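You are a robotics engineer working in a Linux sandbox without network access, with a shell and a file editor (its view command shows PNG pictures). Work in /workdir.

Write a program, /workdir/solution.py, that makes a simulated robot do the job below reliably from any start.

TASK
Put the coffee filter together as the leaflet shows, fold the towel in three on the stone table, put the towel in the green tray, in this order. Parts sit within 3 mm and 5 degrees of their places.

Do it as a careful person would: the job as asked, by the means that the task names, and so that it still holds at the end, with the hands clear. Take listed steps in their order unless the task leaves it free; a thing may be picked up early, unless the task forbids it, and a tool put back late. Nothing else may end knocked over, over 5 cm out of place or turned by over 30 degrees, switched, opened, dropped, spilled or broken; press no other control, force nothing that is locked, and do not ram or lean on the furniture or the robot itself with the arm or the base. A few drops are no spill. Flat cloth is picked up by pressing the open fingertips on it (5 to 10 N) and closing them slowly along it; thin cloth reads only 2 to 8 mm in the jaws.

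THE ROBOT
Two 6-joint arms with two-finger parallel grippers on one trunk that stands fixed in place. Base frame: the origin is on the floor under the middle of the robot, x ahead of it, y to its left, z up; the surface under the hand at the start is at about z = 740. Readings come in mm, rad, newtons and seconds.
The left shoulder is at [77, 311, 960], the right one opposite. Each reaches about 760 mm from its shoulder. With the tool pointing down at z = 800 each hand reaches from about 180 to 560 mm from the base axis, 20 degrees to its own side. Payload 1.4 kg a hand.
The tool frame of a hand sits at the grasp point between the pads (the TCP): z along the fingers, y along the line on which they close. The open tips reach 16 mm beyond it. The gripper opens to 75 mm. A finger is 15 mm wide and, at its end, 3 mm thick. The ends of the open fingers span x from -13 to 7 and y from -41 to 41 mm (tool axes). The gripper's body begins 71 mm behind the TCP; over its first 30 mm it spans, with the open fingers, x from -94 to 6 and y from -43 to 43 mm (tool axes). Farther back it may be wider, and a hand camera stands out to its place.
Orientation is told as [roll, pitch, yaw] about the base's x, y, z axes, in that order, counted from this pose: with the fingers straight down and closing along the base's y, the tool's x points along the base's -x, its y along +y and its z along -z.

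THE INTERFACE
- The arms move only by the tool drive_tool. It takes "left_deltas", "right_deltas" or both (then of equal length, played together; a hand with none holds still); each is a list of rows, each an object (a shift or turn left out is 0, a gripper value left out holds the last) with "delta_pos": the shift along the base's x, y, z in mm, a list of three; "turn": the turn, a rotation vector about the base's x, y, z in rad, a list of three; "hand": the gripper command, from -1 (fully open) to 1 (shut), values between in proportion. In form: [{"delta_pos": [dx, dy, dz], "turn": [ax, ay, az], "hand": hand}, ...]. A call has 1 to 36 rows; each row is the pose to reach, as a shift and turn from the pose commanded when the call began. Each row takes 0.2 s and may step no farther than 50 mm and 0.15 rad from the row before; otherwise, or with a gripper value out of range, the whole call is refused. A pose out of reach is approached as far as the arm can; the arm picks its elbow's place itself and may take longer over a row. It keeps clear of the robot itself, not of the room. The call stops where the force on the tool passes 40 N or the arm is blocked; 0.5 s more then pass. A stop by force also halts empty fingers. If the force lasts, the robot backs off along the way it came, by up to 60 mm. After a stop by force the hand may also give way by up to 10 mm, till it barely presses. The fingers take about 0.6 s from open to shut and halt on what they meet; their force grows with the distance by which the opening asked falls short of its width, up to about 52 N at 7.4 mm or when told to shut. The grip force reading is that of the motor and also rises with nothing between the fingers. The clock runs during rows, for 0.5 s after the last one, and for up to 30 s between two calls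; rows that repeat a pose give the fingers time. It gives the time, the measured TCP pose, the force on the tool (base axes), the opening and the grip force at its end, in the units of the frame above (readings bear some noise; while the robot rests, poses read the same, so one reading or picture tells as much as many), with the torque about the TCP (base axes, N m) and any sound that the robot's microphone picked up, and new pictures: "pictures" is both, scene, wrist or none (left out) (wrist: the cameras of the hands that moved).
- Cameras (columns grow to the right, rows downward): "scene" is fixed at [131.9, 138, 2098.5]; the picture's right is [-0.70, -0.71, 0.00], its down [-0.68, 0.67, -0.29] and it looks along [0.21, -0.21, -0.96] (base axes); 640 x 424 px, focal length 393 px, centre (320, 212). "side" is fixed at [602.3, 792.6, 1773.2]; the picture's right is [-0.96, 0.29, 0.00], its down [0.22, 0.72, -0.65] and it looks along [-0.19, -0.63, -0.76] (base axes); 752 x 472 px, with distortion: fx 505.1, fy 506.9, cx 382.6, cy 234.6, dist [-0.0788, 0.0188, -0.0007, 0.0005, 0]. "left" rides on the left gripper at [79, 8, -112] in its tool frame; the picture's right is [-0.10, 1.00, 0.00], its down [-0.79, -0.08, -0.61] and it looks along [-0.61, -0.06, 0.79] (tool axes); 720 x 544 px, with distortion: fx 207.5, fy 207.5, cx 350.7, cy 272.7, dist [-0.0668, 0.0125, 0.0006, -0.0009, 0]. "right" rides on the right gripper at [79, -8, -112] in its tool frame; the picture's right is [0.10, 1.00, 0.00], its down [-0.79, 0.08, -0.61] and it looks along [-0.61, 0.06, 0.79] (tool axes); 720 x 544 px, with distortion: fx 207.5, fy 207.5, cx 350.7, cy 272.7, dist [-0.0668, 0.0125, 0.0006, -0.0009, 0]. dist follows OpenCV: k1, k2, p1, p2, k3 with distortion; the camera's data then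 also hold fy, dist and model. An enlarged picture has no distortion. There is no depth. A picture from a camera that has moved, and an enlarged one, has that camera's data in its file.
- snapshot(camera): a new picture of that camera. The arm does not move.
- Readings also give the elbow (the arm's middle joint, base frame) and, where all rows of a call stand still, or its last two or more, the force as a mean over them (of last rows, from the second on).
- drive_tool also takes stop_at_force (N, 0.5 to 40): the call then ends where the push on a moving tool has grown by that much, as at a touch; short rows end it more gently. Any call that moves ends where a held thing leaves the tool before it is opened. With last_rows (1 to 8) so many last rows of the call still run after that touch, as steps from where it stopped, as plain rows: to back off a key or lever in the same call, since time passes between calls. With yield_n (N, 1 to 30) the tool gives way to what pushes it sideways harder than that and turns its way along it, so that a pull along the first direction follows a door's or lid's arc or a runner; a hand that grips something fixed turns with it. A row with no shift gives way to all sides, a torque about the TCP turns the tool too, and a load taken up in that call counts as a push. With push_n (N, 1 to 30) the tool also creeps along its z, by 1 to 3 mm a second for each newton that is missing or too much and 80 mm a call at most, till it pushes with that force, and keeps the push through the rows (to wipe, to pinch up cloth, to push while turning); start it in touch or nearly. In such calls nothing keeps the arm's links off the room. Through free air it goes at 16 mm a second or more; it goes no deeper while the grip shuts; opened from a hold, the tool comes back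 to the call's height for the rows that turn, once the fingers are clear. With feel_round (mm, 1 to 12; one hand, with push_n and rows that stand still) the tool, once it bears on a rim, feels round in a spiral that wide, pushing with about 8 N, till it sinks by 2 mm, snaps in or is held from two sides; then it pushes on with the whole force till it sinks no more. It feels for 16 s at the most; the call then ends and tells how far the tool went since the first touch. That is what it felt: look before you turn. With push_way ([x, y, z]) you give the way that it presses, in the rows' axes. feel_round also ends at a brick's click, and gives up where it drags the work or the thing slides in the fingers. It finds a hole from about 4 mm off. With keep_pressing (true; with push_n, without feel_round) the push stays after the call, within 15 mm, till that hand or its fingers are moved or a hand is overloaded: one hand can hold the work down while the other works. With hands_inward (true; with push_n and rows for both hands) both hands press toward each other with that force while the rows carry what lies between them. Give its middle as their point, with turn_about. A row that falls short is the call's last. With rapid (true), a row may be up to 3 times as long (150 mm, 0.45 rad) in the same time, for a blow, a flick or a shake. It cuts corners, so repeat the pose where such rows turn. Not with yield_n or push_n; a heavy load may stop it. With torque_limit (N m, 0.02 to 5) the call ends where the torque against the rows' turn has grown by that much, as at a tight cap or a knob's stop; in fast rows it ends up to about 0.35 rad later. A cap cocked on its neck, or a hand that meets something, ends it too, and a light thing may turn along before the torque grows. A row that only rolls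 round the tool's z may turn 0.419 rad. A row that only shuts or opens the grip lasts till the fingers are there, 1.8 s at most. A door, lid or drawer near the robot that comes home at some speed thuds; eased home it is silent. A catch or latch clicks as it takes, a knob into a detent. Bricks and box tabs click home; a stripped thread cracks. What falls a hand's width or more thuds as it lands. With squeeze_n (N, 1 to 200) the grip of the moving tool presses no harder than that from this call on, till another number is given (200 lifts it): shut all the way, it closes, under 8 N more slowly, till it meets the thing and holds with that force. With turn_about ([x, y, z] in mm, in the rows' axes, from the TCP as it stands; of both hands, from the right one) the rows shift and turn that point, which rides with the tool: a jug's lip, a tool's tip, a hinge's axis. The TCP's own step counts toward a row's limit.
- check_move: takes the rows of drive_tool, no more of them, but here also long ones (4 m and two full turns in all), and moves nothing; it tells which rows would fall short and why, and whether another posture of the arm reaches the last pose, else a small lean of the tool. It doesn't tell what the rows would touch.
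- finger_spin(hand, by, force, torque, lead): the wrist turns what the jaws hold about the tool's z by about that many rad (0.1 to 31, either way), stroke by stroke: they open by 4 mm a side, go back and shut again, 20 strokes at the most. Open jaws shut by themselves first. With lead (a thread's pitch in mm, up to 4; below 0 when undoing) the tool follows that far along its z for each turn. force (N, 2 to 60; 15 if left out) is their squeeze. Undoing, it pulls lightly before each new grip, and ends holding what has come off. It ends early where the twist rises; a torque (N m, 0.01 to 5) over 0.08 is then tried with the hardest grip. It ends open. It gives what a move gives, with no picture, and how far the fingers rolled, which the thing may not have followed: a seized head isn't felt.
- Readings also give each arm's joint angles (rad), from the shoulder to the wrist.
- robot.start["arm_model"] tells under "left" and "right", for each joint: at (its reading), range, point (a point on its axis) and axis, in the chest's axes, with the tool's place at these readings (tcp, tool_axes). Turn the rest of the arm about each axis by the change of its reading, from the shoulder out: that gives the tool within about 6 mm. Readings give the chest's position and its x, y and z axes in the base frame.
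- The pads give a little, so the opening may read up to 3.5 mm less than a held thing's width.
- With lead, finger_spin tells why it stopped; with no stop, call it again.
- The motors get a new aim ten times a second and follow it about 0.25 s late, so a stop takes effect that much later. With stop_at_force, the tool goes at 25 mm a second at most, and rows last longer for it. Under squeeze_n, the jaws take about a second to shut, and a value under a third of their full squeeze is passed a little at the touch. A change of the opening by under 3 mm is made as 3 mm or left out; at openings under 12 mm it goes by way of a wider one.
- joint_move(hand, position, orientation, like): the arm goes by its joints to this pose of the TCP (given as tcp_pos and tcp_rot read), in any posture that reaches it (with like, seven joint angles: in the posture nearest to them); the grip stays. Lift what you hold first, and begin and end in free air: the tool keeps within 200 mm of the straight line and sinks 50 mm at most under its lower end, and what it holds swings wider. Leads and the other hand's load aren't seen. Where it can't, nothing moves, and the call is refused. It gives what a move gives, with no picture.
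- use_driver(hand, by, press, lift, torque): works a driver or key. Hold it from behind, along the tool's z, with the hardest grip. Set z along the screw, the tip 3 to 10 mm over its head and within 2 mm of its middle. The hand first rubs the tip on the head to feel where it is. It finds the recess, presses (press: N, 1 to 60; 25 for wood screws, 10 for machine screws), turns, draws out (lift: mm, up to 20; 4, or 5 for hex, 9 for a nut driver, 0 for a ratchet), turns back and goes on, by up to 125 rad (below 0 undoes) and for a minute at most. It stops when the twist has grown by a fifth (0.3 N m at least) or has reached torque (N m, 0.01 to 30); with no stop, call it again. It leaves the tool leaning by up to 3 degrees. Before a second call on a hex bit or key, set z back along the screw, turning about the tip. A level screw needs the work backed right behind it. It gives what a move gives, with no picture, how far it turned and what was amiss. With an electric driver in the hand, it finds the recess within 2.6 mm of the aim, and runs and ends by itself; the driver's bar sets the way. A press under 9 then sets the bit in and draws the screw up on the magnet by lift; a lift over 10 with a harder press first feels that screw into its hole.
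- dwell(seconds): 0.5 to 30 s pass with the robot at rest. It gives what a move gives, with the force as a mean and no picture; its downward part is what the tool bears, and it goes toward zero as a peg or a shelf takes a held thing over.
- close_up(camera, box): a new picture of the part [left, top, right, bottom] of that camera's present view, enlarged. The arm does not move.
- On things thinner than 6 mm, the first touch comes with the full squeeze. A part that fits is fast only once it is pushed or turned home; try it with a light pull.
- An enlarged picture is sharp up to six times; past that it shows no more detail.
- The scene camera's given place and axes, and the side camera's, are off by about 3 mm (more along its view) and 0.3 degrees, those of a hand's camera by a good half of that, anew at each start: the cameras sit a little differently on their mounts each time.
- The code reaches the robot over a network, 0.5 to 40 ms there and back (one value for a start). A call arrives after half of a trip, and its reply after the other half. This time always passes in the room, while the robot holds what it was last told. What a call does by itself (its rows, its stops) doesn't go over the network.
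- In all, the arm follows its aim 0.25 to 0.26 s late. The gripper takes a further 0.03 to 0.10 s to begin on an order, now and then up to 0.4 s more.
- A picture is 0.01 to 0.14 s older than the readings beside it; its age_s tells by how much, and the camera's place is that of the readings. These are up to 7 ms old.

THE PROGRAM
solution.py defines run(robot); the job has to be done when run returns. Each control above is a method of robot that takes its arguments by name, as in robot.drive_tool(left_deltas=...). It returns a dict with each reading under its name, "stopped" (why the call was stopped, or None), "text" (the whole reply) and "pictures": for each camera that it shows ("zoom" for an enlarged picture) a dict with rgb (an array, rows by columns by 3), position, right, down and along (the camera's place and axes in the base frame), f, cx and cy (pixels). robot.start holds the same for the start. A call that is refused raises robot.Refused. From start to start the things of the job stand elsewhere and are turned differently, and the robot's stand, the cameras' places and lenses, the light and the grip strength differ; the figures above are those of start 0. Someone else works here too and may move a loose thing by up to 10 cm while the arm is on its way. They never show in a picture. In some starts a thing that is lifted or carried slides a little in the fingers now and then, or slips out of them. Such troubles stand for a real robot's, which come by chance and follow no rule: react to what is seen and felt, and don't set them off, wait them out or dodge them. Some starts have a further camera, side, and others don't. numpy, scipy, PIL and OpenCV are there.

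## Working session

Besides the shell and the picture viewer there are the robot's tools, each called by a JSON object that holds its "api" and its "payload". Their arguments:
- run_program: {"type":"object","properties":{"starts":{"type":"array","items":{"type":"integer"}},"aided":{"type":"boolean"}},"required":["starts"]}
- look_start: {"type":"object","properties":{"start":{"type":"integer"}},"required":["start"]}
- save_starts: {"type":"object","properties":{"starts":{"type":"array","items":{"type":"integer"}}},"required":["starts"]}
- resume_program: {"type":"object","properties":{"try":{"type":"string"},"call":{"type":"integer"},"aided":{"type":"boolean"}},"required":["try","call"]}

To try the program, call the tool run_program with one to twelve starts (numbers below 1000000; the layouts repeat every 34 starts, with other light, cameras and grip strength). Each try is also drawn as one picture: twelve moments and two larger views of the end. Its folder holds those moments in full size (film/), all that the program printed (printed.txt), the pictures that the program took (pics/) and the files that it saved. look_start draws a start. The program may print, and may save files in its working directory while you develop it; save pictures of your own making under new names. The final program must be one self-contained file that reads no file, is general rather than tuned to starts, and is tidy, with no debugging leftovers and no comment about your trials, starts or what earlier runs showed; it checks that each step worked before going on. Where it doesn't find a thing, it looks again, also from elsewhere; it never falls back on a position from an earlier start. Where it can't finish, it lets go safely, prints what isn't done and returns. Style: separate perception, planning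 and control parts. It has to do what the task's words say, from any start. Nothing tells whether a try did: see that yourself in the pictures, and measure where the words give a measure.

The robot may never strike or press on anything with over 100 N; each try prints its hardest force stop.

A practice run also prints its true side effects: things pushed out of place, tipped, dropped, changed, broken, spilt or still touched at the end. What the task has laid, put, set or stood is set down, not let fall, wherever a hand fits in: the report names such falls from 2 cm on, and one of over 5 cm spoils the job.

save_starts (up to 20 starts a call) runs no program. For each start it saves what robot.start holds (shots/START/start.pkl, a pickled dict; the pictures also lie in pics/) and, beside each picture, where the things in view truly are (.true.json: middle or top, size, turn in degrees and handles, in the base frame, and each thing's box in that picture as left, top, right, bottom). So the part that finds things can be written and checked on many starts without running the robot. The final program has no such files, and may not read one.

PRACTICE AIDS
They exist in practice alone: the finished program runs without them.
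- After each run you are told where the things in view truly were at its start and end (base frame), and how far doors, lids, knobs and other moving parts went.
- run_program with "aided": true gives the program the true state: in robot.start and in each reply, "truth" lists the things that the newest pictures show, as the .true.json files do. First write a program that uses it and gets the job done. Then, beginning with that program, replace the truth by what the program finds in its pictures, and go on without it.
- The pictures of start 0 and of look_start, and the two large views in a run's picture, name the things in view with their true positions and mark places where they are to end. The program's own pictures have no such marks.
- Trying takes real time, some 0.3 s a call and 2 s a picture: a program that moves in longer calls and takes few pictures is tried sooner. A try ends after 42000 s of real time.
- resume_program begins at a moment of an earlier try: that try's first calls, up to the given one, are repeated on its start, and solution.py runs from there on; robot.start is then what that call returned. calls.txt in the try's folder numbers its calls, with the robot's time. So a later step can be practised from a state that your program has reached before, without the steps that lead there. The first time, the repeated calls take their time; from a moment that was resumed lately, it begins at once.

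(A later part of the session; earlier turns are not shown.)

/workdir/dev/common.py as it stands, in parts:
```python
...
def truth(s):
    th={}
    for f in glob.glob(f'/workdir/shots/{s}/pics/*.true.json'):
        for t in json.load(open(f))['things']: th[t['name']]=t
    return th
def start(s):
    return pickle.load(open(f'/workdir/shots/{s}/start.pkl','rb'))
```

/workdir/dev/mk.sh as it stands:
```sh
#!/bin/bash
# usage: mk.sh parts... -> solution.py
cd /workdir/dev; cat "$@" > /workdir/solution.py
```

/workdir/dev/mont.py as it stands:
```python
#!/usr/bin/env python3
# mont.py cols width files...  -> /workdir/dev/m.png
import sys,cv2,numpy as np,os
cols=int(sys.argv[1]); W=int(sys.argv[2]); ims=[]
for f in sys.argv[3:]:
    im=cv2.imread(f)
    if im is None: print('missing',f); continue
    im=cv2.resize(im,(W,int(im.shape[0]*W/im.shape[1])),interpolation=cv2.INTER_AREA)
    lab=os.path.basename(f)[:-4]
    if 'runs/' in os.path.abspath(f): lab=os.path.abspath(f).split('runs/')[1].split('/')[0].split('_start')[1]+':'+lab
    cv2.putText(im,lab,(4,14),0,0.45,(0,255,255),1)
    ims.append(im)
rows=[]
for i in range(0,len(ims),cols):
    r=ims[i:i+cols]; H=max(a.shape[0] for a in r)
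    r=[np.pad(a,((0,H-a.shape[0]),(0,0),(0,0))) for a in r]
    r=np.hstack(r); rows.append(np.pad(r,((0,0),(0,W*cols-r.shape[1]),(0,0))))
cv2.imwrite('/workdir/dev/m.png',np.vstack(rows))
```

View /workdir/dev/m.png

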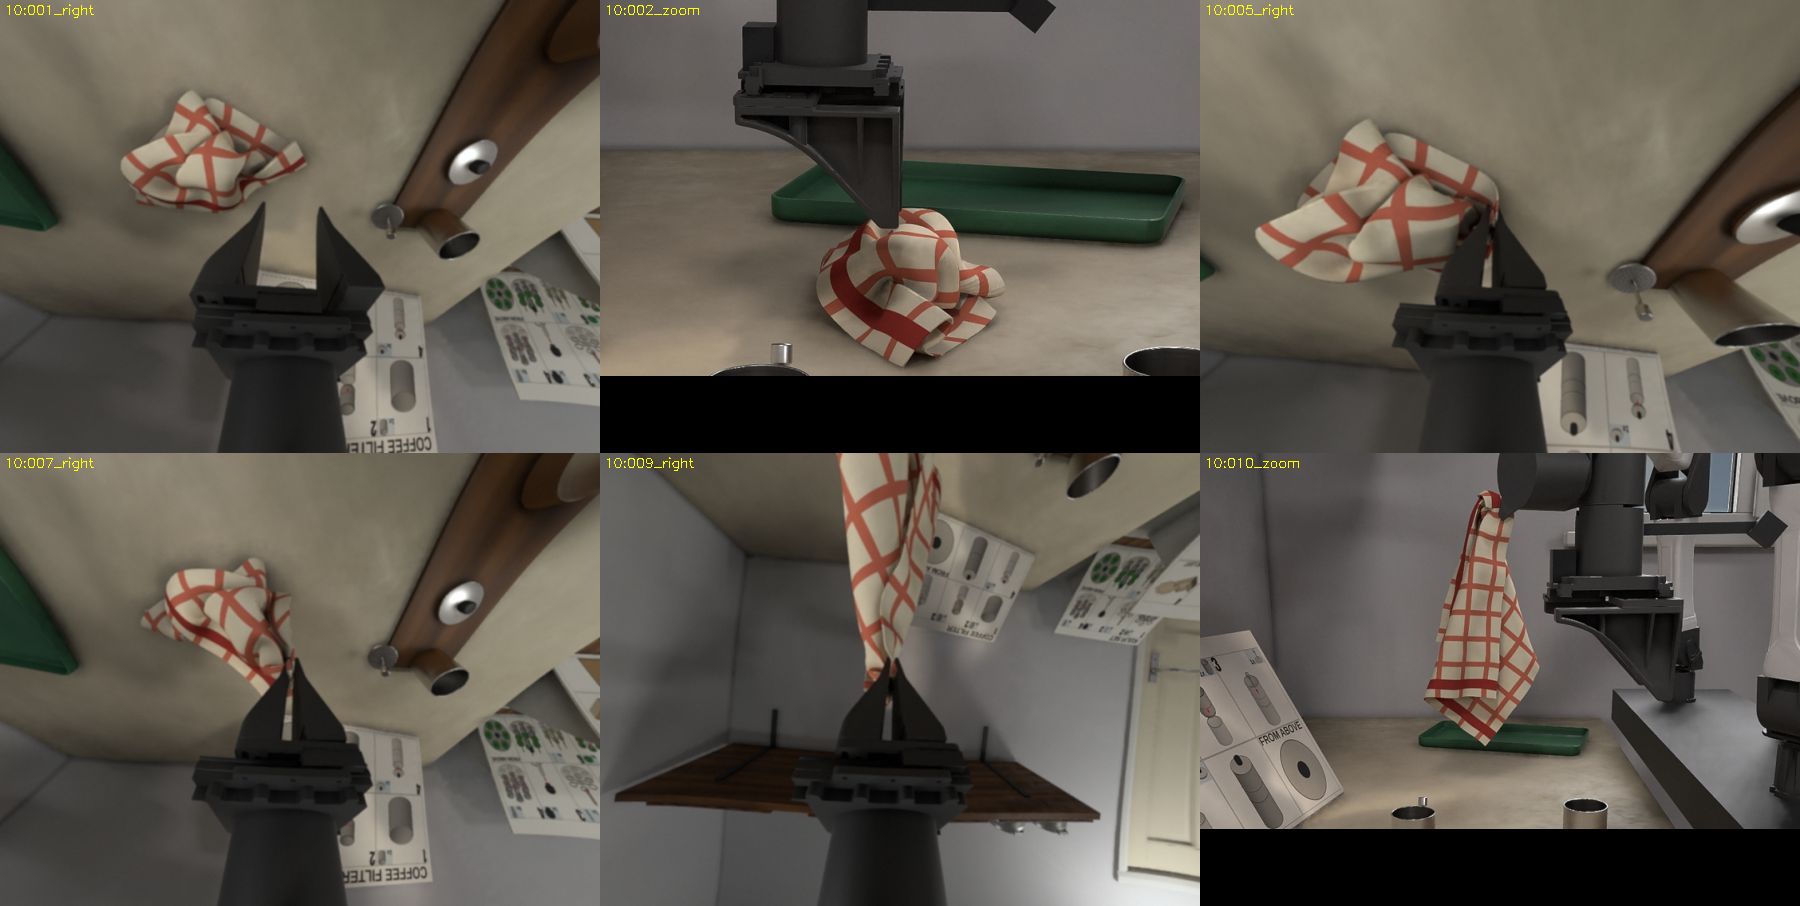

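```bash
cd /workdir
cat > dev/lib1.py <<'E'
import time, pickle
import numpy as np, cv2
from scipy.spatial.transform import Rotation as Rot
np.set_printoptions(precision=3,suppress=True,linewidth=160)
DOWN=np.diag([-1.,1.,-1.])
def rpy(r,p,y): return Rot.from_euler('xyz',[r,p,y]).as_matrix()@DOWN
def torpy(R): return Rot.from_matrix(R@DOWN).as_euler('xyz')
def rv(v): return Rot.from_rotvec(v).as_matrix()
def lg(R): return Rot.from_matrix(R).as_rotvec()
def unit(v): v=np.asarray(v,float); return v/np.linalg.norm(v)
J=[0,1,3,4,5,6]
class Kin:
    def __init__(s,m,chest):
        s.q0=np.array(m['at'])[J]; s.lim=np.array(m['range'])[J]
        s.pt=np.array(m['point'])[J]+chest; s.ax=np.array([unit(a) for a in np.array(m['axis'])[J]])
        s.p=np.array(m['tcp'])+chest; s.R=Rot.from_matrix(np.array(m['tool_axes']).T).as_matrix()
    def chain(s,q):
        R=np.eye(3); t=np.zeros(3); pts=[]; axs=[]
        for p,a,d in zip(s.pt,s.ax,np.asarray(q)-s.q0):
            pts.append(R@p+t); axs.append(R@a)
            Rj=cv2.Rodrigues(a*d)[0]; t=R@(p-Rj@p)+t; R=R@Rj
        return R@s.p+t,R@s.R,np.array(pts),np.array(axs)
    def fk(s,q): return s.chain(q)[:2]
    def ik(s,p,R,q=None):
        q=np.array(s.q0 if q is None else q,float)
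        for i in range(60):
            pp,RR,pts,axs=s.chain(q)
            e=np.r_[(p-pp)/200,cv2.Rodrigues(R@RR.T)[0].ravel()]
            if np.linalg.norm(e)<1e-5: break
            Jm=np.r_[np.cross(axs,pp-pts).T/200,axs.T]
            dq=np.linalg.solve(Jm.T@Jm+1e-4*np.eye(6),Jm.T@e); dq*=min(1,0.4/np.abs(dq).max())
            q=np.clip(q+dq,s.lim[:,0],s.lim[:,1])
        return q,np.linalg.norm(e)
class B:
    def __init__(s,robot,model=None):
        s.r=robot; s.last=robot.start; s.t0=time.time(); s.log=[]; s.verbose=True
        st=robot.start
        am=st.get('arm_model') or pickle.load(open('/workdir/shots/0/start.pkl','rb'))['arm_model']
        s.kin={h:Kin(am[h],np.array([0,0,960.])) for h in('left','right')}
        s.cmd={h:s.pose(h) for h in('left','right')}
        s.truth={t['name']:t for t in st.get('truth',[])}
    def pose(s,h): return np.array(s.last[h+'_tcp_pos'],float), rpy(*s.last[h+'_tcp_rot'])
    def q(s,h): return np.array(s.last[h+'_joint angles'])[J]
    def keep(s,r):
        if 'left_tcp_pos' in r: s.last=r
        for t in r.get('truth',[]): s.truth[t['name']]=t
        return r
    def show(s,h,tag=''):
        r=s.last
        if s.verbose: print('%s t=%.1f/%.0f'%(tag,r['time_s'],time.time()-s.t0),h[0],r[h+'_tcp_pos'],r[h+'_tcp_rot'],'cmd',s.cmd[h][0].round(1),'F',r[h+'_contact_force'],'op',r[h+'_opening'],r[h+'_gripper_force'],(r['stopped'] or '')[:150])
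    def play(s,paths,**kw):
        """paths: side -> list of (p,R,hand)"""
        n=max(len(v) for v in paths.values())
        paths={h:v+[v[-1]]*(n-len(v)) for h,v in paths.items()}
        for i in range(0,n,36):
            args={}; k=dict(kw)
            if i+36<n: k.pop('pictures',None)
            before={h:s.pose(h) for h in paths}
            for h,v in paths.items():
                p0,R0=s.cmd[h]; rows=[]
                for p,R,g in v[i:i+36]:
                    row={'delta_pos':(np.asarray(p)-p0).tolist(),'turn':lg(R@R0.T).tolist()}
                    if g is not None: row['hand']=float(g)
                    rows.append(row)
                args[h+'_deltas']=rows
            r=s.keep(s.r.drive_tool(**args,**k))
            for h,v in paths.items():
                p,R,_=v[i:i+36][-1]
                if r['stopped'] or 'push_n' in kw:
                    seg=v[i:i+36]; m=s.pose(h)[0]
                    j=int(np.argmin([np.linalg.norm(a[0]-m) for a in seg]))
                    R=seg[j][1]; p=np.array(seg[j][0],float); d=R[:,2] if 'push_n' in kw else unit(p-(seg[j-1][0] if j else s.cmd[h][0])+1e-9)
                    p=p+d*(d@(m-p))
                s.cmd[h]=(np.array(p,float),R); s.show(h)
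            if r['stopped']: break
        return r
    def line(s,h,p=None,R=None,hand=None,step=40,frm=None,n=None,turn=0.14):
        p0,R0=frm[:2] if frm else s.cmd[h]
        p=p0 if p is None else np.array(p,float); R=R0 if R is None else R
        w=lg(R@R0.T)
        n=n or int(max(1,np.ceil(np.linalg.norm(p-p0)/step),np.ceil(np.linalg.norm(w)/turn)))
        return [(p0+(p-p0)*i/n,rv(w*i/n)@R0,hand) for i in range(1,n+1)]
    def go(s,h,p=None,R=None,hand=None,step=40,hold=0,**kw):
        L=s.line(h,p,R,hand,step); return s.play({h:L+[L[-1]]*hold},**kw)
    def go2(s,pl,Rl,pr,Rr,hl=None,hr=None,step=40,hold=0,**kw):
        n=max(len(s.line('left',pl,Rl,None,step)),len(s.line('right',pr,Rr,None,step)))
        L=s.line('left',pl,Rl,hl,n=n); Q=s.line('right',pr,Rr,hr,n=n)
        return s.play({'left':L+[L[-1]]*hold,'right':Q+[Q[-1]]*hold},**kw)
    def jm(s,h,p,R):
        r=s.keep(s.r.joint_move(hand=h,position=list(map(float,p)),orientation=torpy(R).tolist())); s.cmd[h]=(np.array(p,float),R); s.show(h,'jm'); return r
    def cam(s,name):
        c=pickle.load(open('/workdir/shots/0/start.pkl','rb'))['pictures'][name] if name in('left','right') else s.fixed(name)
        c=dict(c)
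        if name in('left','right'):
            sg=1 if name=='left' else -1; p,R=s.pose(name)
            c['position']=p+R@[79,8*sg,-112]; c['right']=R@unit([-0.1*sg,1,0]); c['down']=R@unit([-.79,-.08*sg,-.61]); c['along']=R@unit([-.61,-.06*sg,.79])
        return c
    def fixed(s,name):
        if not hasattr(s,'_f'): s._f={}
        if name not in s._f: s._f[name]=s.r.start.get('pictures',{}).get(name) or s.keep(s.r.snapshot(camera=name))['pictures'][name]
        return s._f[name]
    def zoom(s,name,P,rad):
        c=s.cam(name); u=proj(c,P)[0]; h,w=c['rgb'].shape[:2]
        ry=min(h/2,max(h/12,rad*c['f']/np.linalg.norm(np.array(P)-c['position']))); rx=ry*w/h
        u=np.clip(u,[rx,ry],[w-rx,h-ry])
        r=s.keep(s.r.close_up(camera=name,box=[int(v) for v in [u[0]-rx,u[1]-ry,u[0]+rx,u[1]+ry]]))
        return r['pictures']['zoom']
def cam_axes(c): return np.array([c['right'],c['down'],c['along']],float)
def proj(c,P):
    q=(np.atleast_2d(P)-np.array(c['position']))@cam_axes(c).T
    x,y=q[:,0]/q[:,2],q[:,1]/q[:,2]
    if c.get('dist') is not None:
        k1,k2,p1,p2,k3=c['dist']; r2=x*x+y*y; k=1+k1*r2+k2*r2**2+k3*r2**3
        x,y=x*k+2*p1*x*y+p2*(r2+2*x*x),y*k+p1*(r2+2*y*y)+2*p2*x*y
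    return np.c_[c['f']*x+c['cx'],c.get('fy',c['f'])*y+c['cy']]
PARTS=['plain filter cup','pierced filter chamber','filter plunger','filter lid']
E
cat > dev/e2.py <<'E'
def run(robot):
    b=B(robot); h='left'; k=b.kin[h]; log=[]
    T=dict(b.truth)
    b.jm(h,[380,260,920],rpy(0,0,0))
    qc,e=k.ik(*b.cmd[h],b.q(h)); print('q err',qc-b.q(h))
    b.verbose=False
    for sg in (1,-1,1,-1):
        for amp in (0.08,0.0):
            qq=qc+sg*amp*np.array([1,1,1,1,1,1])*np.array([1,1,1,-1,1,1])
            b.go(h,*k.fk(qq),step=25); print('amp',sg*amp,'cmd-meas',qq-b.q(h),b.last[h+'_contact_force'])
    b.verbose=True
    for n in PARTS:
        t=T[n]; c=np.array(t['centre']); top=c[2]+t['size'][2]/2
        for dz,yaw in((60,0.0),(25,0.0),(40,-0.8)):
            b.go(h,[c[0],c[1],900],rpy(0,0,yaw)) if dz==60 else None
            b.go(h,[c[0],c[1],max(top+dz,845)],rpy(0,0,yaw))
            z=b.zoom(h,c+[0,0,t['size'][2]/4],55)
            qq,e=k.ik(*b.cmd[h],b.q(h)); print('   cmd-meas',qq-b.q(h))
            log.append(dict(name=n,pic=z,last={a:v for a,v in b.last.items() if a!='pictures'},truth=T))
        b.go(h,[c[0],c[1],900],rpy(0,0,0))
    pickle.dump(log,open('log.pkl','wb'))
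E
dev/mk.sh lib1.py e2.py
```

```text
(no output)
```

{"api": "run_program", "payload": {"starts": [0,1,2,4], "aided": true}}

```text
start 0: the program ran to its end; ended at 36 s after 41 calls; force stops 0; side effects: none; picture: runs/005_start0/film.png
truly, at the start (base frame, mm): plain filter cup middle [513.0, 236.0, 777.0], turned -84.0 degrees; pierced filter chamber middle [397.0, 287.0, 779.0], turned 83.0 degrees; filter plunger middle [232.0, 169.0, 773.0], turned 129.0 degrees; filter lid middle [407.0, 206.0, 761.0], turned 90.0 degrees; towel middle [470.0, -72.0, 768.0], its own corners [[510.0, -87.0, 741.0], [473.0, -181.0, 741.0], [502.0, -144.0, 776.0], [420.0, -24.0, 743.0]], 16% lying open; stone table top [545.0, -100.0, 740.0], turned -90.0 degrees; towel tray top [346.0, -455.0, 744.0], turned -83.0 degrees; coffee filter board middle [372.0, 206.0, 744.0], turned -90.0 degrees; green tray middle [346.0, -455.0, 751.0], turned -83.0 degrees
truly, at the end (base frame, mm): plain filter cup middle [513.0, 236.0, 777.0], turned -84.0 degrees; pierced filter chamber middle [397.0, 287.0, 779.0], turned 83.0 degrees; filter plunger middle [232.0, 169.0, 773.0], turned 129.0 degrees; filter lid middle [407.0, 206.0, 761.0], turned 90.0 degrees; towel middle [470.0, -72.0, 768.0], its own corners [[510.0, -87.0, 741.0], [473.0, -181.0, 741.0], [502.0, -144.0, 776.0], [420.0, -24.0, 743.0]], 16% lying open; stone table top [545.0, -100.0, 740.0], turned -90.0 degrees; towel tray top [346.0, -455.0, 744.0], turned -83.0 degrees; coffee filter board middle [372.0, 206.0, 744.0], turned -90.0 degrees; green tray middle [346.0, -455.0, 751.0], turned -83.0 degrees; coffee filter leaflet middle [811.0, 78.0, 873.0], turned -87.0 degrees
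03  0.031 -0.074  0.021  0.007  0.006]
 t=13.4/12 l [504.5, 235.7, 843.8] [-0.014, 0.009, -0.77] cmd [513. 236. 846.] F [5.2, -0.8, -0.2] op 74.9 0.0 
   cmd-meas [ 0.001  0.023 -0.055  0.017  0.007 -0.031]
 t=15.4/13 l [508.6, 235.1, 900.0] [-0.007, -0.009, -0.018] cmd [513. 236. 900.] F [1.4, 0.2, 0.6] op 74.9 0.1 
 t=16.8/14 l [387.6, 287.0, 901.1] [-0.004, 0.023, 0.018] cmd [397. 287. 900.] F [3.6, -0.8, 0.5] op 74.9 0.2 
 t=17.5/15 l [387.5, 286.8, 876.3] [-0.003, 0.014, 0.012] cmd [397. 287. 873.] F [-0.2, 0.5, 0.7] op 74.9 0.0 
   cmd-meas [ 0.003  0.025 -0.027 -0.013  0.004 -0.01 ]
 t=18.3/16 l [389.1, 286.7, 849.2] [-0.003, 0.012, 0.012] cmd [397. 287. 845.] F [0.1, -0.2, 0.0] op 74.9 0.2 
   cmd-meas [ 0.001  0.023 -0.021 -0.015  0.004 -0.01 ]
 t=20.1/18 l [389.0, 286.6, 851.7] [-0.006, 0.0, -0.765] cmd [397. 287. 853.] F [2.8, -0.4, -0.6] op 74.9 0.2 
   cmd-meas [ 0.002  0.018 -0.034  0.012  0.005 -0.033]
 t=21.9/20 l [392.9, 287.9, 897.8] [-0.004, -0.009, -0.033] cmd [397. 287. 900.] F [-0.2, 0.1, -1.4] op 74.9 0.0 
 t=23.7/21 l [225.6, 170.2, 899.6] [-0.007, 0.007, -0.028] cmd [232. 169. 900.] F [1.5, -0.6, -0.4] op 74.9 0.1 
 t=24.6/22 l [222.6, 170.1, 860.7] [0.002, 0.016, -0.01] cmd [232. 169. 858.] F [0.1, 0.1, 0.9] op 74.9 0.0 
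   cmd-meas [-0.014  0.022 -0.014 -0.022  0.007 -0.003]
 t=25.4/23 l [224.4, 169.4, 846.1] [-0.002, 0.01, -0.007] cmd [232. 169. 845.] F [-0.2, -1.1, 1.2] op 74.9 0.1 
   cmd-meas [-0.012  0.018 -0.017 -0.01   0.007 -0.005]
 t=27.2/25 l [225.6, 169.0, 845.3] [-0.005, -0.003, -0.766] cmd [232. 169. 845.] F [-1.1, 0.8, 0.1] op 74.9 0.0 
   cmd-meas [-0.006  0.021 -0.021  0.004  0.005 -0.04 ]
 t=29.0/27 l [227.7, 170.2, 898.7] [-0.007, -0.01, -0.028] cmd [232. 169. 900.] F [0.5, 0.1, -1.0] op 74.9 0.1 
 t=30.5/28 l [403.7, 204.4, 900.0] [-0.005, -0.031, 0.017] cmd [407. 206. 900.] F [-2.0, 0.5, -0.2] op 74.9 0.1 
 t=31.5/28 l [395.4, 206.3, 850.0] [0.007, 0.011, 0.01] cmd [407. 206. 845.] F [-0.3, 0.4, 1.0] op 74.9 0.0 
   cmd-meas [-0.007  0.037 -0.041 -0.009 -0.003 -0.017]
 t=32.2/30 l [399.1, 204.9, 848.9] [0.002, -0.005, 0.009] cmd [407. 206. 845.] F [0.1, -0.9, 1.3] op 74.9 0.1 
   cmd-meas [-0.008  0.035 -0.041  0.009 -0.003 -0.017]
 t=34.0/32 l [398.1, 206.3, 844.8] [-0.002, 0.009, -0.768] cmd [407. 206. 845.] F [3.3, -0.7, -1.4] op 74.9 0.0 
   cmd-meas [-0.004  0.019 -0.035  0.007 -0.002 -0.037]
 t=35.8/34 l [402.6, 209.4, 897.1] [0.002, -0.007, -0.033] cmd [407. 206. 900.] F [-0.2, -0.2, -1.4] op 74.9 0.0

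start 1: the program ran to its end; ended at 35 s after 41 calls; force stops 0; side effects: none; picture: runs/005_start1/film.png
truly, at the start (base frame, mm): plain filter cup middle [474.0, 285.0, 777.0], turned 165.0 degrees; pierced filter chamber middle [317.0, 235.0, 782.0], turned 90.0 degrees; filter plunger middle [238.0, 181.0, 773.0], turned -36.0 degrees; filter lid middle [428.0, 164.0, 760.0], turned -167.0 degrees; towel middle [431.0, -143.0, 763.0], its own corners [[503.0, -146.0, 741.0], [474.0, -235.0, 741.0], [437.0, -254.0, 765.0], [358.0, -108.0, 741.0]], 23% lying open; stone table top [545.0, -100.0, 740.0], turned -90.0 degrees; towel tray top [370.0, -391.0, 744.0], turned -110.0 degrees; green tray middle [370.0, -391.0, 751.0], turned -110.0 degrees; coffee filter board middle [352.0, 235.0, 744.0], turned -90.0 degrees
truly, at the end (base frame, mm): plain filter cup middle [474.0, 285.0, 777.0], turned 165.0 degrees; pierced filter chamber middle [317.0, 235.0, 782.0], turned 90.0 degrees; filter plunger middle [238.0, 181.0, 773.0], turned -36.0 degrees; filter lid middle [428.0, 164.0, 760.0], turned -167.0 degrees; towel middle [431.0, -143.0, 763.0], its own corners [[503.0, -146.0, 741.0], [474.0, -235.0, 741.0], [437.0, -254.0, 765.0], [358.0, -108.0, 741.0]], 23% lying open; stone table top [545.0, -100.0, 740.0], turned -90.0 degrees; towel tray top [370.0, -391.0, 744.0], turned -110.0 degrees; coffee filter board middle [352.0, 235.0, 744.0], turned -90.0 degrees; green tray middle [370.0, -391.0, 751.0], turned -110.0 degrees; coffee filter leaflet middle [818.0, 206.0, 873.0], turned -83.0 degrees
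 [-0.002  0.008 -0.002 -0.016  0.004 -0.007]
 t=13.1/16 l [470.5, 284.1, 844.7] [-0.011, 0.007, -0.766] cmd [474. 285. 846.] F [5.1, 0.7, -0.9] op 75.0 0.0 
   cmd-meas [ 0.001 -0.004 -0.001 -0.008  0.005 -0.033]
 t=14.9/18 l [476.2, 285.1, 899.1] [-0.003, -0.012, -0.029] cmd [474. 285. 900.] F [1.0, -0.9, 0.8] op 75.0 0.1 
 t=16.4/19 l [314.0, 236.2, 900.0] [-0.004, 0.017, -0.016] cmd [317. 235. 900.] F [3.1, -0.1, -0.3] op 75.0 0.1 
 t=17.1/20 l [313.2, 235.0, 878.2] [-0.003, 0.016, -0.009] cmd [317. 235. 876.] F [-1.0, 0.4, 1.2] op 75.0 0.0 
   cmd-meas [-0.     0.003  0.004 -0.021  0.007  0.009]
 t=17.9/22 l [312.9, 234.7, 847.4] [-0.004, 0.019, -0.008] cmd [317. 235. 845.] F [0.2, 0.2, 0.7] op 75.0 0.1 
   cmd-meas [-0.002  0.001  0.005 -0.025  0.007  0.007]
 t=19.6/24 l [317.5, 232.9, 855.0] [-0.004, -0.005, -0.77] cmd [317. 235. 856.] F [1.1, -0.9, -0.5] op 75.0 0.0 
   cmd-meas [ 0.001 -0.005  0.003  0.004  0.005 -0.029]
 t=21.6/27 l [317.0, 234.8, 898.3] [-0.005, 0.0, -0.016] cmd [317. 235. 900.] F [-0.2, -0.5, -1.3] op 75.0 0.1 
 t=22.7/28 l [238.1, 181.9, 899.9] [-0.002, 0.007, -0.021] cmd [238. 181. 900.] F [2.1, -1.2, 1.1] op 75.0 0.0 
 t=23.6/29 l [234.0, 182.9, 860.1] [0.004, 0.017, -0.005] cmd [238. 181. 858.] F [-0.3, -0.1, 0.3] op 75.0 0.1 
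   cmd-meas [ 0.002  0.004  0.001 -0.023  0.005  0.007]
 t=24.4/30 l [235.7, 181.6, 846.8] [0.0, 0.011, -0.005] cmd [238. 181. 845.] F [0.7, -0.7, 1.7] op 75.0 0.0 
   cmd-meas [ 0.     0.003  0.002 -0.014  0.005  0.005]
 t=26.1/33 l [236.7, 180.8, 845.0] [-0.006, 0.002, -0.77] cmd [238. 181. 845.] F [-1.7, 0.9, 0.7] op 75.0 0.0 
   cmd-meas [ 0.004 -0.    -0.    -0.002  0.005 -0.027]
 t=28.0/35 l [239.0, 180.1, 898.9] [-0.004, 0.002, -0.021] cmd [238. 181. 900.] F [0.1, -1.4, -2.5] op 75.0 0.0 
 t=29.5/37 l [432.9, 161.7, 899.4] [-0.01, -0.03, 0.016] cmd [428. 164. 900.] F [-3.1, 1.2, -0.9] op 75.0 0.0 
 t=30.5/38 l [423.3, 165.2, 848.6] [0.005, 0.014, 0.01] cmd [428. 164. 845.] F [-0.6, -0.5, 0.6] op 75.0 0.0 
   cmd-meas [ 0.     0.009 -0.004 -0.021 -0.    -0.011]
 t=31.2/39 l [427.2, 163.5, 847.2] [0.0, -0.002, 0.01] cmd [428. 164. 845.] F [-0.1, 0.2, 1.3] op 75.0 0.1 
   cmd-meas [ 0.     0.007 -0.004 -0.004 -0.    -0.011]
 t=33.0/42 l [426.5, 163.6, 843.9] [-0.004, 0.007, -0.768] cmd [428. 164. 845.] F [-0.2, 0.0, -0.9] op 75.0 0.1 
   cmd-meas [ 0.002 -0.006  0.005 -0.006  0.002 -0.032]
 t=34.7/44 l [429.8, 164.5, 896.3] [0.0, 0.002, -0.029] cmd [428. 164. 900.] F [0.9, -0.5, -1.0] op 75.0 0.1

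start 2: the program ran to its end; ended at 34 s after 41 calls; force stops 0; side effects: none; picture: runs/005_start2/film.png
truly, at the start (base frame, mm): plain filter cup middle [568.0, 279.0, 775.0], turned -71.0 degrees; pierced filter chamber middle [372.0, 250.0, 782.0], turned 91.0 degrees; filter plunger middle [272.0, 287.0, 773.0], turned 126.0 degrees; filter lid middle [468.0, 203.0, 761.0], turned 41.0 degrees; towel middle [516.0, -14.0, 763.0], its own corners [[558.0, -32.0, 741.0], [512.0, -127.0, 741.0], [546.0, -94.0, 769.0], [583.0, 88.0, 741.0]], 22% lying open; stone table top [595.0, -50.0, 740.0], turned -90.0 degrees; towel tray top [387.0, -386.0, 744.0], turned -93.0 degrees; coffee filter board middle [407.0, 251.0, 744.0], turned -89.0 degrees; green tray middle [387.0, -386.0, 751.0], turned -93.0 degrees
truly, at the end (base frame, mm): plain filter cup middle [568.0, 279.0, 775.0], turned -71.0 degrees; pierced filter chamber middle [372.0, 250.0, 782.0], turned 91.0 degrees; filter plunger middle [272.0, 287.0, 773.0], turned 126.0 degrees; filter lid middle [468.0, 203.0, 761.0], turned 41.0 degrees; towel middle [516.0, -14.0, 763.0], its own corners [[558.0, -32.0, 741.0], [512.0, -127.0, 741.0], [546.0, -94.0, 769.0], [583.0, 88.0, 741.0]], 22% lying open; stone table top [595.0, -50.0, 740.0], turned -90.0 degrees; towel tray top [387.0, -386.0, 744.0], turned -93.0 degrees; coffee filter board middle [407.0, 251.0, 744.0], turned -89.0 degrees; green tray middle [387.0, -386.0, 751.0], turned -93.0 degrees; coffee filter leaflet middle [840.0, 203.0, 873.0], turned -92.0 degrees
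.014  0.423 -0.8    0.237  0.005 -0.021]
 t=13.2/16 l [508.5, 274.2, 849.4] [-0.01, 0.005, -0.766] cmd [568. 279. 845.] F [5.7, 0.5, 0.1] op 75.0 0.2 
   cmd-meas [-0.018  0.426 -0.8    0.29   0.005 -0.052]
 t=15.1/18 l [513.5, 273.9, 904.9] [-0.003, -0.017, -0.031] cmd [568. 279. 900.] F [1.5, 0.3, 0.1] op 75.0 0.0 
 t=16.6/20 l [313.9, 245.6, 906.6] [-0.003, 0.015, -0.016] cmd [372. 250. 900.] F [1.5, 0.2, -0.2] op 75.0 0.0 
 t=17.3/21 l [313.3, 245.3, 885.6] [-0.003, 0.01, -0.009] cmd [372. 250. 876.] F [0.0, 0.4, 1.2] op 75.0 0.1 
   cmd-meas [-0.04   0.208 -0.237  0.021  0.005 -0.032]
 t=18.1/22 l [311.3, 245.6, 853.7] [-0.004, 0.016, -0.009] cmd [372. 250. 845.] F [0.8, -0.1, 1.2] op 75.0 0.2 
   cmd-meas [-0.04   0.202 -0.246  0.029  0.005 -0.032]
 t=19.9/25 l [316.4, 244.0, 861.2] [0.0, -0.01, -0.764] cmd [372. 250. 856.] F [3.5, -0.4, -1.2] op 75.0 0.0 
   cmd-meas [-0.056  0.195 -0.238  0.051  0.005 -0.09 ]
 t=21.7/27 l [317.2, 245.0, 904.9] [-0.005, -0.006, -0.031] cmd [372. 250. 900.] F [0.0, -0.5, -3.0] op 75.0 0.0 
 t=22.9/29 l [216.3, 281.1, 907.3] [-0.003, -0.003, 0.016] cmd [272. 287. 900.] F [1.1, -0.2, 0.4] op 75.0 0.1 
 t=23.6/30 l [212.0, 282.5, 894.8] [-0.002, 0.009, 0.011] cmd [272. 287. 858.] F [-0.5, -0.1, 2.0] op 75.0 0.2 
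   cmd-meas [-0.035  0.293 -0.107 -0.194  0.004 -0.045]
 t=24.4/31 l [213.5, 281.7, 893.9] [-0.003, 0.002, 0.007] cmd [272. 287. 845.] F [0.3, -0.3, 2.1] op 75.0 0.0 
   cmd-meas [-0.038  0.322 -0.081 -0.243  0.004 -0.045]
 t=25.2/33 l [214.0, 282.1, 893.3] [-0.004, -0.002, -0.007] cmd [272. 287. 845.] F [2.6, -0.2, 0.1] op 75.0 0.1 
   cmd-meas [ 0.093  0.289 -0.045 -0.241  0.004 -0.7  ]
 t=27.1/36 l [215.6, 283.1, 946.0] [-0.005, -0.005, 0.761] cmd [272. 287. 900.] F [0.8, 1.2, -1.6] op 75.0 0.1 
 t=28.8/37 l [413.6, 195.2, 949.2] [-0.021, -0.014, 0.771] cmd [468. 203. 900.] F [-1.7, 0.2, -1.0] op 75.0 0.1 
 t=29.8/39 l [404.8, 198.0, 896.7] [0.012, 0.009, 0.777] cmd [468. 203. 845.] F [-0.4, -0.2, 1.7] op 75.0 0.1 
   cmd-meas [ 0.024  0.358 -0.382  0.009 -0.    -0.752]
 t=30.6/40 l [408.8, 197.4, 895.5] [-0.002, 0.0, 0.778] cmd [468. 203. 845.] F [0.0, -0.2, 0.7] op 75.0 0.0 
   cmd-meas [ 0.024  0.358 -0.384  0.03  -0.    -0.752]
 t=32.3/43 l [412.3, 197.7, 892.3] [-0.005, -0.009, 0.016] cmd [468. 203. 845.] F [-4.2, 0.5, -1.4] op 75.0 0.0 
   cmd-meas [ 0.035  0.252 -0.229 -0.015  0.002 -0.782]
 t=34.1/45 l [412.3, 198.0, 943.8] [-0.003, -0.002, 0.75] cmd [468. 203. 900.] F [-0.3, -0.2, -1.0] op 75.0 0.1

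start 4: the program ran to its end; ended at 36 s after 41 calls; force stops 0; side effects: none; picture: runs/005_start4/film.png
truly, at the start (base frame, mm): plain filter cup middle [577.0, 276.0, 777.0], turned -28.0 degrees; pierced filter chamber middle [318.0, 240.0, 782.0], turned -114.0 degrees; filter plunger middle [294.0, 323.0, 773.0], turned -167.0 degrees; filter lid middle [466.0, 300.0, 761.0], turned 93.0 degrees; towel middle [499.0, -58.0, 761.0], its own corners [[565.0, -69.0, 741.0], [538.0, -157.0, 741.0], [508.0, -147.0, 765.0], [416.0, 2.0, 741.0]], 23% lying open; stone table top [595.0, -50.0, 740.0], turned -90.0 degrees; towel tray top [393.0, -372.0, 744.0], turned -97.0 degrees; coffee filter board middle [431.0, 298.0, 744.0], turned -87.0 degrees; green tray middle [393.0, -372.0, 751.0], turned -97.0 degrees
truly, at the end (base frame, mm): plain filter cup middle [577.0, 276.0, 777.0], turned -28.0 degrees; pierced filter chamber middle [318.0, 240.0, 782.0], turned -114.0 degrees; filter plunger middle [294.0, 323.0, 773.0], turned -167.0 degrees; filter lid middle [466.0, 300.0, 761.0], turned 93.0 degrees; towel middle [499.0, -58.0, 761.0], its own corners [[565.0, -69.0, 741.0], [538.0, -157.0, 741.0], [508.0, -147.0, 765.0], [416.0, 2.0, 741.0]], 23% lying open; stone table top [595.0, -50.0, 740.0], turned -90.0 degrees; towel tray top [393.0, -372.0, 744.0], turned -97.0 degrees; coffee filter board middle [431.0, 298.0, 744.0], turned -87.0 degrees; green tray middle [393.0, -372.0, 751.0], turned -97.0 degrees
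0.016  0.43  -0.8    0.248  0.007 -0.023]
 t=13.6/15 l [504.6, 269.1, 850.4] [-0.012, 0.005, -0.768] cmd [577. 276. 846.] F [6.4, -0.1, 0.1] op 75.0 0.0 
   cmd-meas [-0.025  0.429 -0.8    0.3    0.007 -0.058]
 t=15.3/17 l [513.1, 270.9, 907.9] [-0.007, -0.024, -0.03] cmd [577. 276. 900.] F [-6.2, 0.3, -1.1] op 75.0 0.0 
 t=17.3/19 l [246.6, 232.9, 904.8] [-0.009, 0.007, -0.019] cmd [318. 240. 900.] F [1.0, 0.4, -0.5] op 75.0 0.0 
 t=18.0/20 l [241.9, 233.5, 882.2] [-0.007, 0.017, -0.009] cmd [318. 240. 876.] F [-0.7, -0.2, 1.6] op 75.0 0.1 
   cmd-meas [-0.085  0.262 -0.264 -0.013  0.011 -0.076]
 t=18.8/21 l [241.6, 234.8, 852.7] [0.0, 0.021, -0.005] cmd [318. 240. 845.] F [-0.5, -0.5, 0.2] op 75.0 0.2 
   cmd-meas [-0.083  0.254 -0.27  -0.007  0.007 -0.078]
 t=20.6/24 l [250.3, 231.2, 861.0] [-0.003, -0.014, -0.771] cmd [318. 240. 856.] F [1.2, -0.4, -1.3] op 75.0 0.0 
   cmd-meas [-0.11   0.234 -0.243  0.02   0.009 -0.139]
 t=22.5/26 l [250.1, 233.3, 904.5] [-0.007, -0.005, -0.015] cmd [318. 240. 900.] F [0.1, 0.4, -0.9] op 75.0 0.0 
 t=23.7/28 l [227.1, 316.9, 906.8] [0.001, -0.011, 0.03] cmd [294. 323. 900.] F [1.4, 0.1, 0.3] op 75.0 0.1 
 t=24.6/29 l [222.8, 318.4, 867.0] [0.002, 0.007, -0.003] cmd [294. 323. 858.] F [1.4, 0.4, 2.5] op 75.0 0.0 
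   cmd-meas [ 0.004  0.281 -0.245 -0.044 -0.003  0.007]
 t=25.4/30 l [226.0, 318.4, 853.0] [0.004, -0.007, -0.016] cmd [294. 323. 845.] F [4.0, 2.8, 4.8] op 75.0 0.0 
   cmd-meas [-0.     0.279 -0.252 -0.02  -0.002  0.016]
 t=27.1/32 l [227.1, 317.4, 851.3] [0.004, -0.005, -0.77] cmd [294. 323. 845.] F [2.4, -0.1, 0.1] op 75.0 0.1 
   cmd-meas [-0.034  0.273 -0.239 -0.027 -0.    -0.063]
 t=28.9/35 l [227.7, 318.2, 904.4] [0.005, -0.012, -0.028] cmd [294. 323. 900.] F [-0.5, -0.4, -2.3] op 75.0 0.1 
 t=30.5/37 l [403.1, 294.8, 905.6] [0.0, -0.024, -0.009] cmd [466. 300. 900.] F [-2.1, 0.3, -0.7] op 75.0 0.1 
 t=31.4/38 l [393.4, 294.4, 855.0] [0.002, 0.019, -0.007] cmd [466. 300. 845.] F [0.5, 0.9, 1.8] op 75.0 0.1 
   cmd-meas [-0.016  0.27  -0.412  0.123 -0.    -0.009]
 t=32.2/39 l [397.3, 294.1, 853.5] [0.0, 0.004, -0.007] cmd [466. 300. 845.] F [-2.3, 1.4, 0.1] op 75.0 0.0 
   cmd-meas [-0.016  0.269 -0.412  0.14  -0.    -0.009]
 t=33.9/41 l [394.8, 293.5, 850.4] [-0.007, 0.009, -0.768] cmd [466. 300. 845.] F [3.2, 0.4, -0.3] op 75.0 0.1 
   cmd-meas [-0.029  0.253 -0.392  0.128 -0.    -0.06 ]
 t=35.7/44 l [399.3, 295.4, 904.0] [0.002, -0.012, -0.033] cmd [466. 300. 900.] F [-0.6, -1.1, -2.0] op 75.0 0.0
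```

```bash
cd /workdir/runs; ls
```

```text
003_start10
004_start10
005_start0
005_start1
005_start2
005_start4
```

```bash
cd /workdir/runs; for s in 0 1 2; do head -10 005_start$s/printed.txt | cut -c1-150; done; cd 005_start1/pics; ls | grep zoom.png | tr '\n' ' '; /workdir/dev/mont.py 4 480 $(ls *zoom.png)
```

```text
jm t=1.2/1 l [377.1, 262.5, 922.0] [-0.002, 0.011, -0.036] cmd [380. 260. 920.] F [-0.6, -0.7, 1.2] op 74.9 0.0 
q err [ 0.003  0.003  0.003 -0.016  0.002  0.039]
amp 0.08 cmd-meas [-0.005  0.003  0.004 -0.014  0.016  0.013] [0.6, 0.1, 1.3]
amp 0.0 cmd-meas [-0.006  0.001 -0.013  0.019 -0.016 -0.02 ] [0.0, 0.0, -1.1]
amp -0.08 cmd-meas [-0.002 -0.009 -0.009  0.024 -0.019 -0.018] [0.5, 0.0, -1.4]
amp -0.0 cmd-meas [-0.001 -0.002  0.01  -0.014  0.014  0.013] [-0.4, 0.5, 1.1]
amp 0.08 cmd-meas [-0.005 -0.004  0.02  -0.024  0.014  0.009] [-0.4, -0.3, 0.9]
amp 0.0 cmd-meas [-0.003 -0.013  0.013  0.007 -0.017 -0.02 ] [0.0, -1.5, -1.3]
amp -0.08 cmd-meas [-0.001 -0.011  0.01   0.01  -0.015 -0.016] [0.0, 0.0, -1.8]
amp -0.0 cmd-meas [-0.001  0.006  0.006 -0.019  0.014  0.013] [-0.5, 0.5, 1.7]
jm t=1.2/1 l [377.0, 262.1, 921.2] [-0.002, 0.007, -0.031] cmd [380. 260. 920.] F [-4.0, 0.0, -0.7] op 75.0 0.1 
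q err [ 0.002  0.006 -0.006 -0.007  0.002  0.033]
amp 0.08 cmd-meas [ 0.003  0.004  0.002 -0.015  0.016  0.019] [-0.1, -0.7, 0.1]
amp 0.0 cmd-meas [-0.    -0.006 -0.004  0.014 -0.014 -0.014] [0.9, -0.6, -1.5]
amp -0.08 cmd-meas [-0.    -0.004 -0.002  0.009 -0.013 -0.01 ] [2.2, -0.2, -0.5]
amp -0.0 cmd-meas [-0.     0.005  0.003 -0.012  0.014  0.016] [-0.6, 0.7, 1.2]
amp 0.08 cmd-meas [-0.     0.003  0.002 -0.014  0.017  0.014] [-1.4, 0.0, 0.7]
amp 0.0 cmd-meas [-0.    -0.004 -0.004  0.014 -0.016 -0.017] [0.9, -0.5, -1.3]
amp -0.08 cmd-meas [-0.001 -0.004 -0.006  0.016 -0.013 -0.017] [0.7, -0.2, -1.4]
amp -0.0 cmd-meas [ 0.004  0.006  0.001 -0.012  0.016  0.017] [-0.3, -0.4, 0.7]
jm t=0.9/1 l [374.9, 258.6, 923.2] [0.002, 0.012, 0.024] cmd [380. 260. 920.] F [-1.0, 0.3, 0.9] op 75.0 0.1 
q err [-0.003  0.01  -0.003 -0.019 -0.    -0.027]
amp 0.08 cmd-meas [-0.003  0.004  0.004 -0.014  0.014  0.013] [-0.5, 0.0, 0.7]
amp 0.0 cmd-meas [-0.001  0.001 -0.008  0.016 -0.016 -0.015] [0.6, 0.1, -0.4]
amp -0.08 cmd-meas [ 0.001 -0.007  0.003  0.01  -0.015 -0.016] [0.9, 0.0, -0.7]
amp -0.0 cmd-meas [ 0.003  0.005  0.01  -0.019  0.014  0.016] [0.6, 0.3, 0.6]
amp 0.08 cmd-meas [ 0.002  0.008  0.006 -0.021  0.017  0.016] [-0.8, 0.5, 0.5]
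amp 0.0 cmd-meas [ 0.001 -0.002  0.001  0.009 -0.014 -0.018] [0.9, 0.1, -1.1]
amp -0.08 cmd-meas [-0.001 -0.004 -0.006  0.014 -0.015 -0.016] [0.3, -0.4, -1.5]
amp -0.0 cmd-meas [-0.003  0.006  0.003 -0.012  0.014  0.015] [-1.7, -0.2, -0.4]
014_zoom.png 016_zoom.png 018_zoom.png 023_zoom.png 025_zoom.png 027_zoom.png 032_zoom.png 034_zoom.png 036_zoom.png 041_zoom.png 043_zoom.png 045_zoom.png 
```

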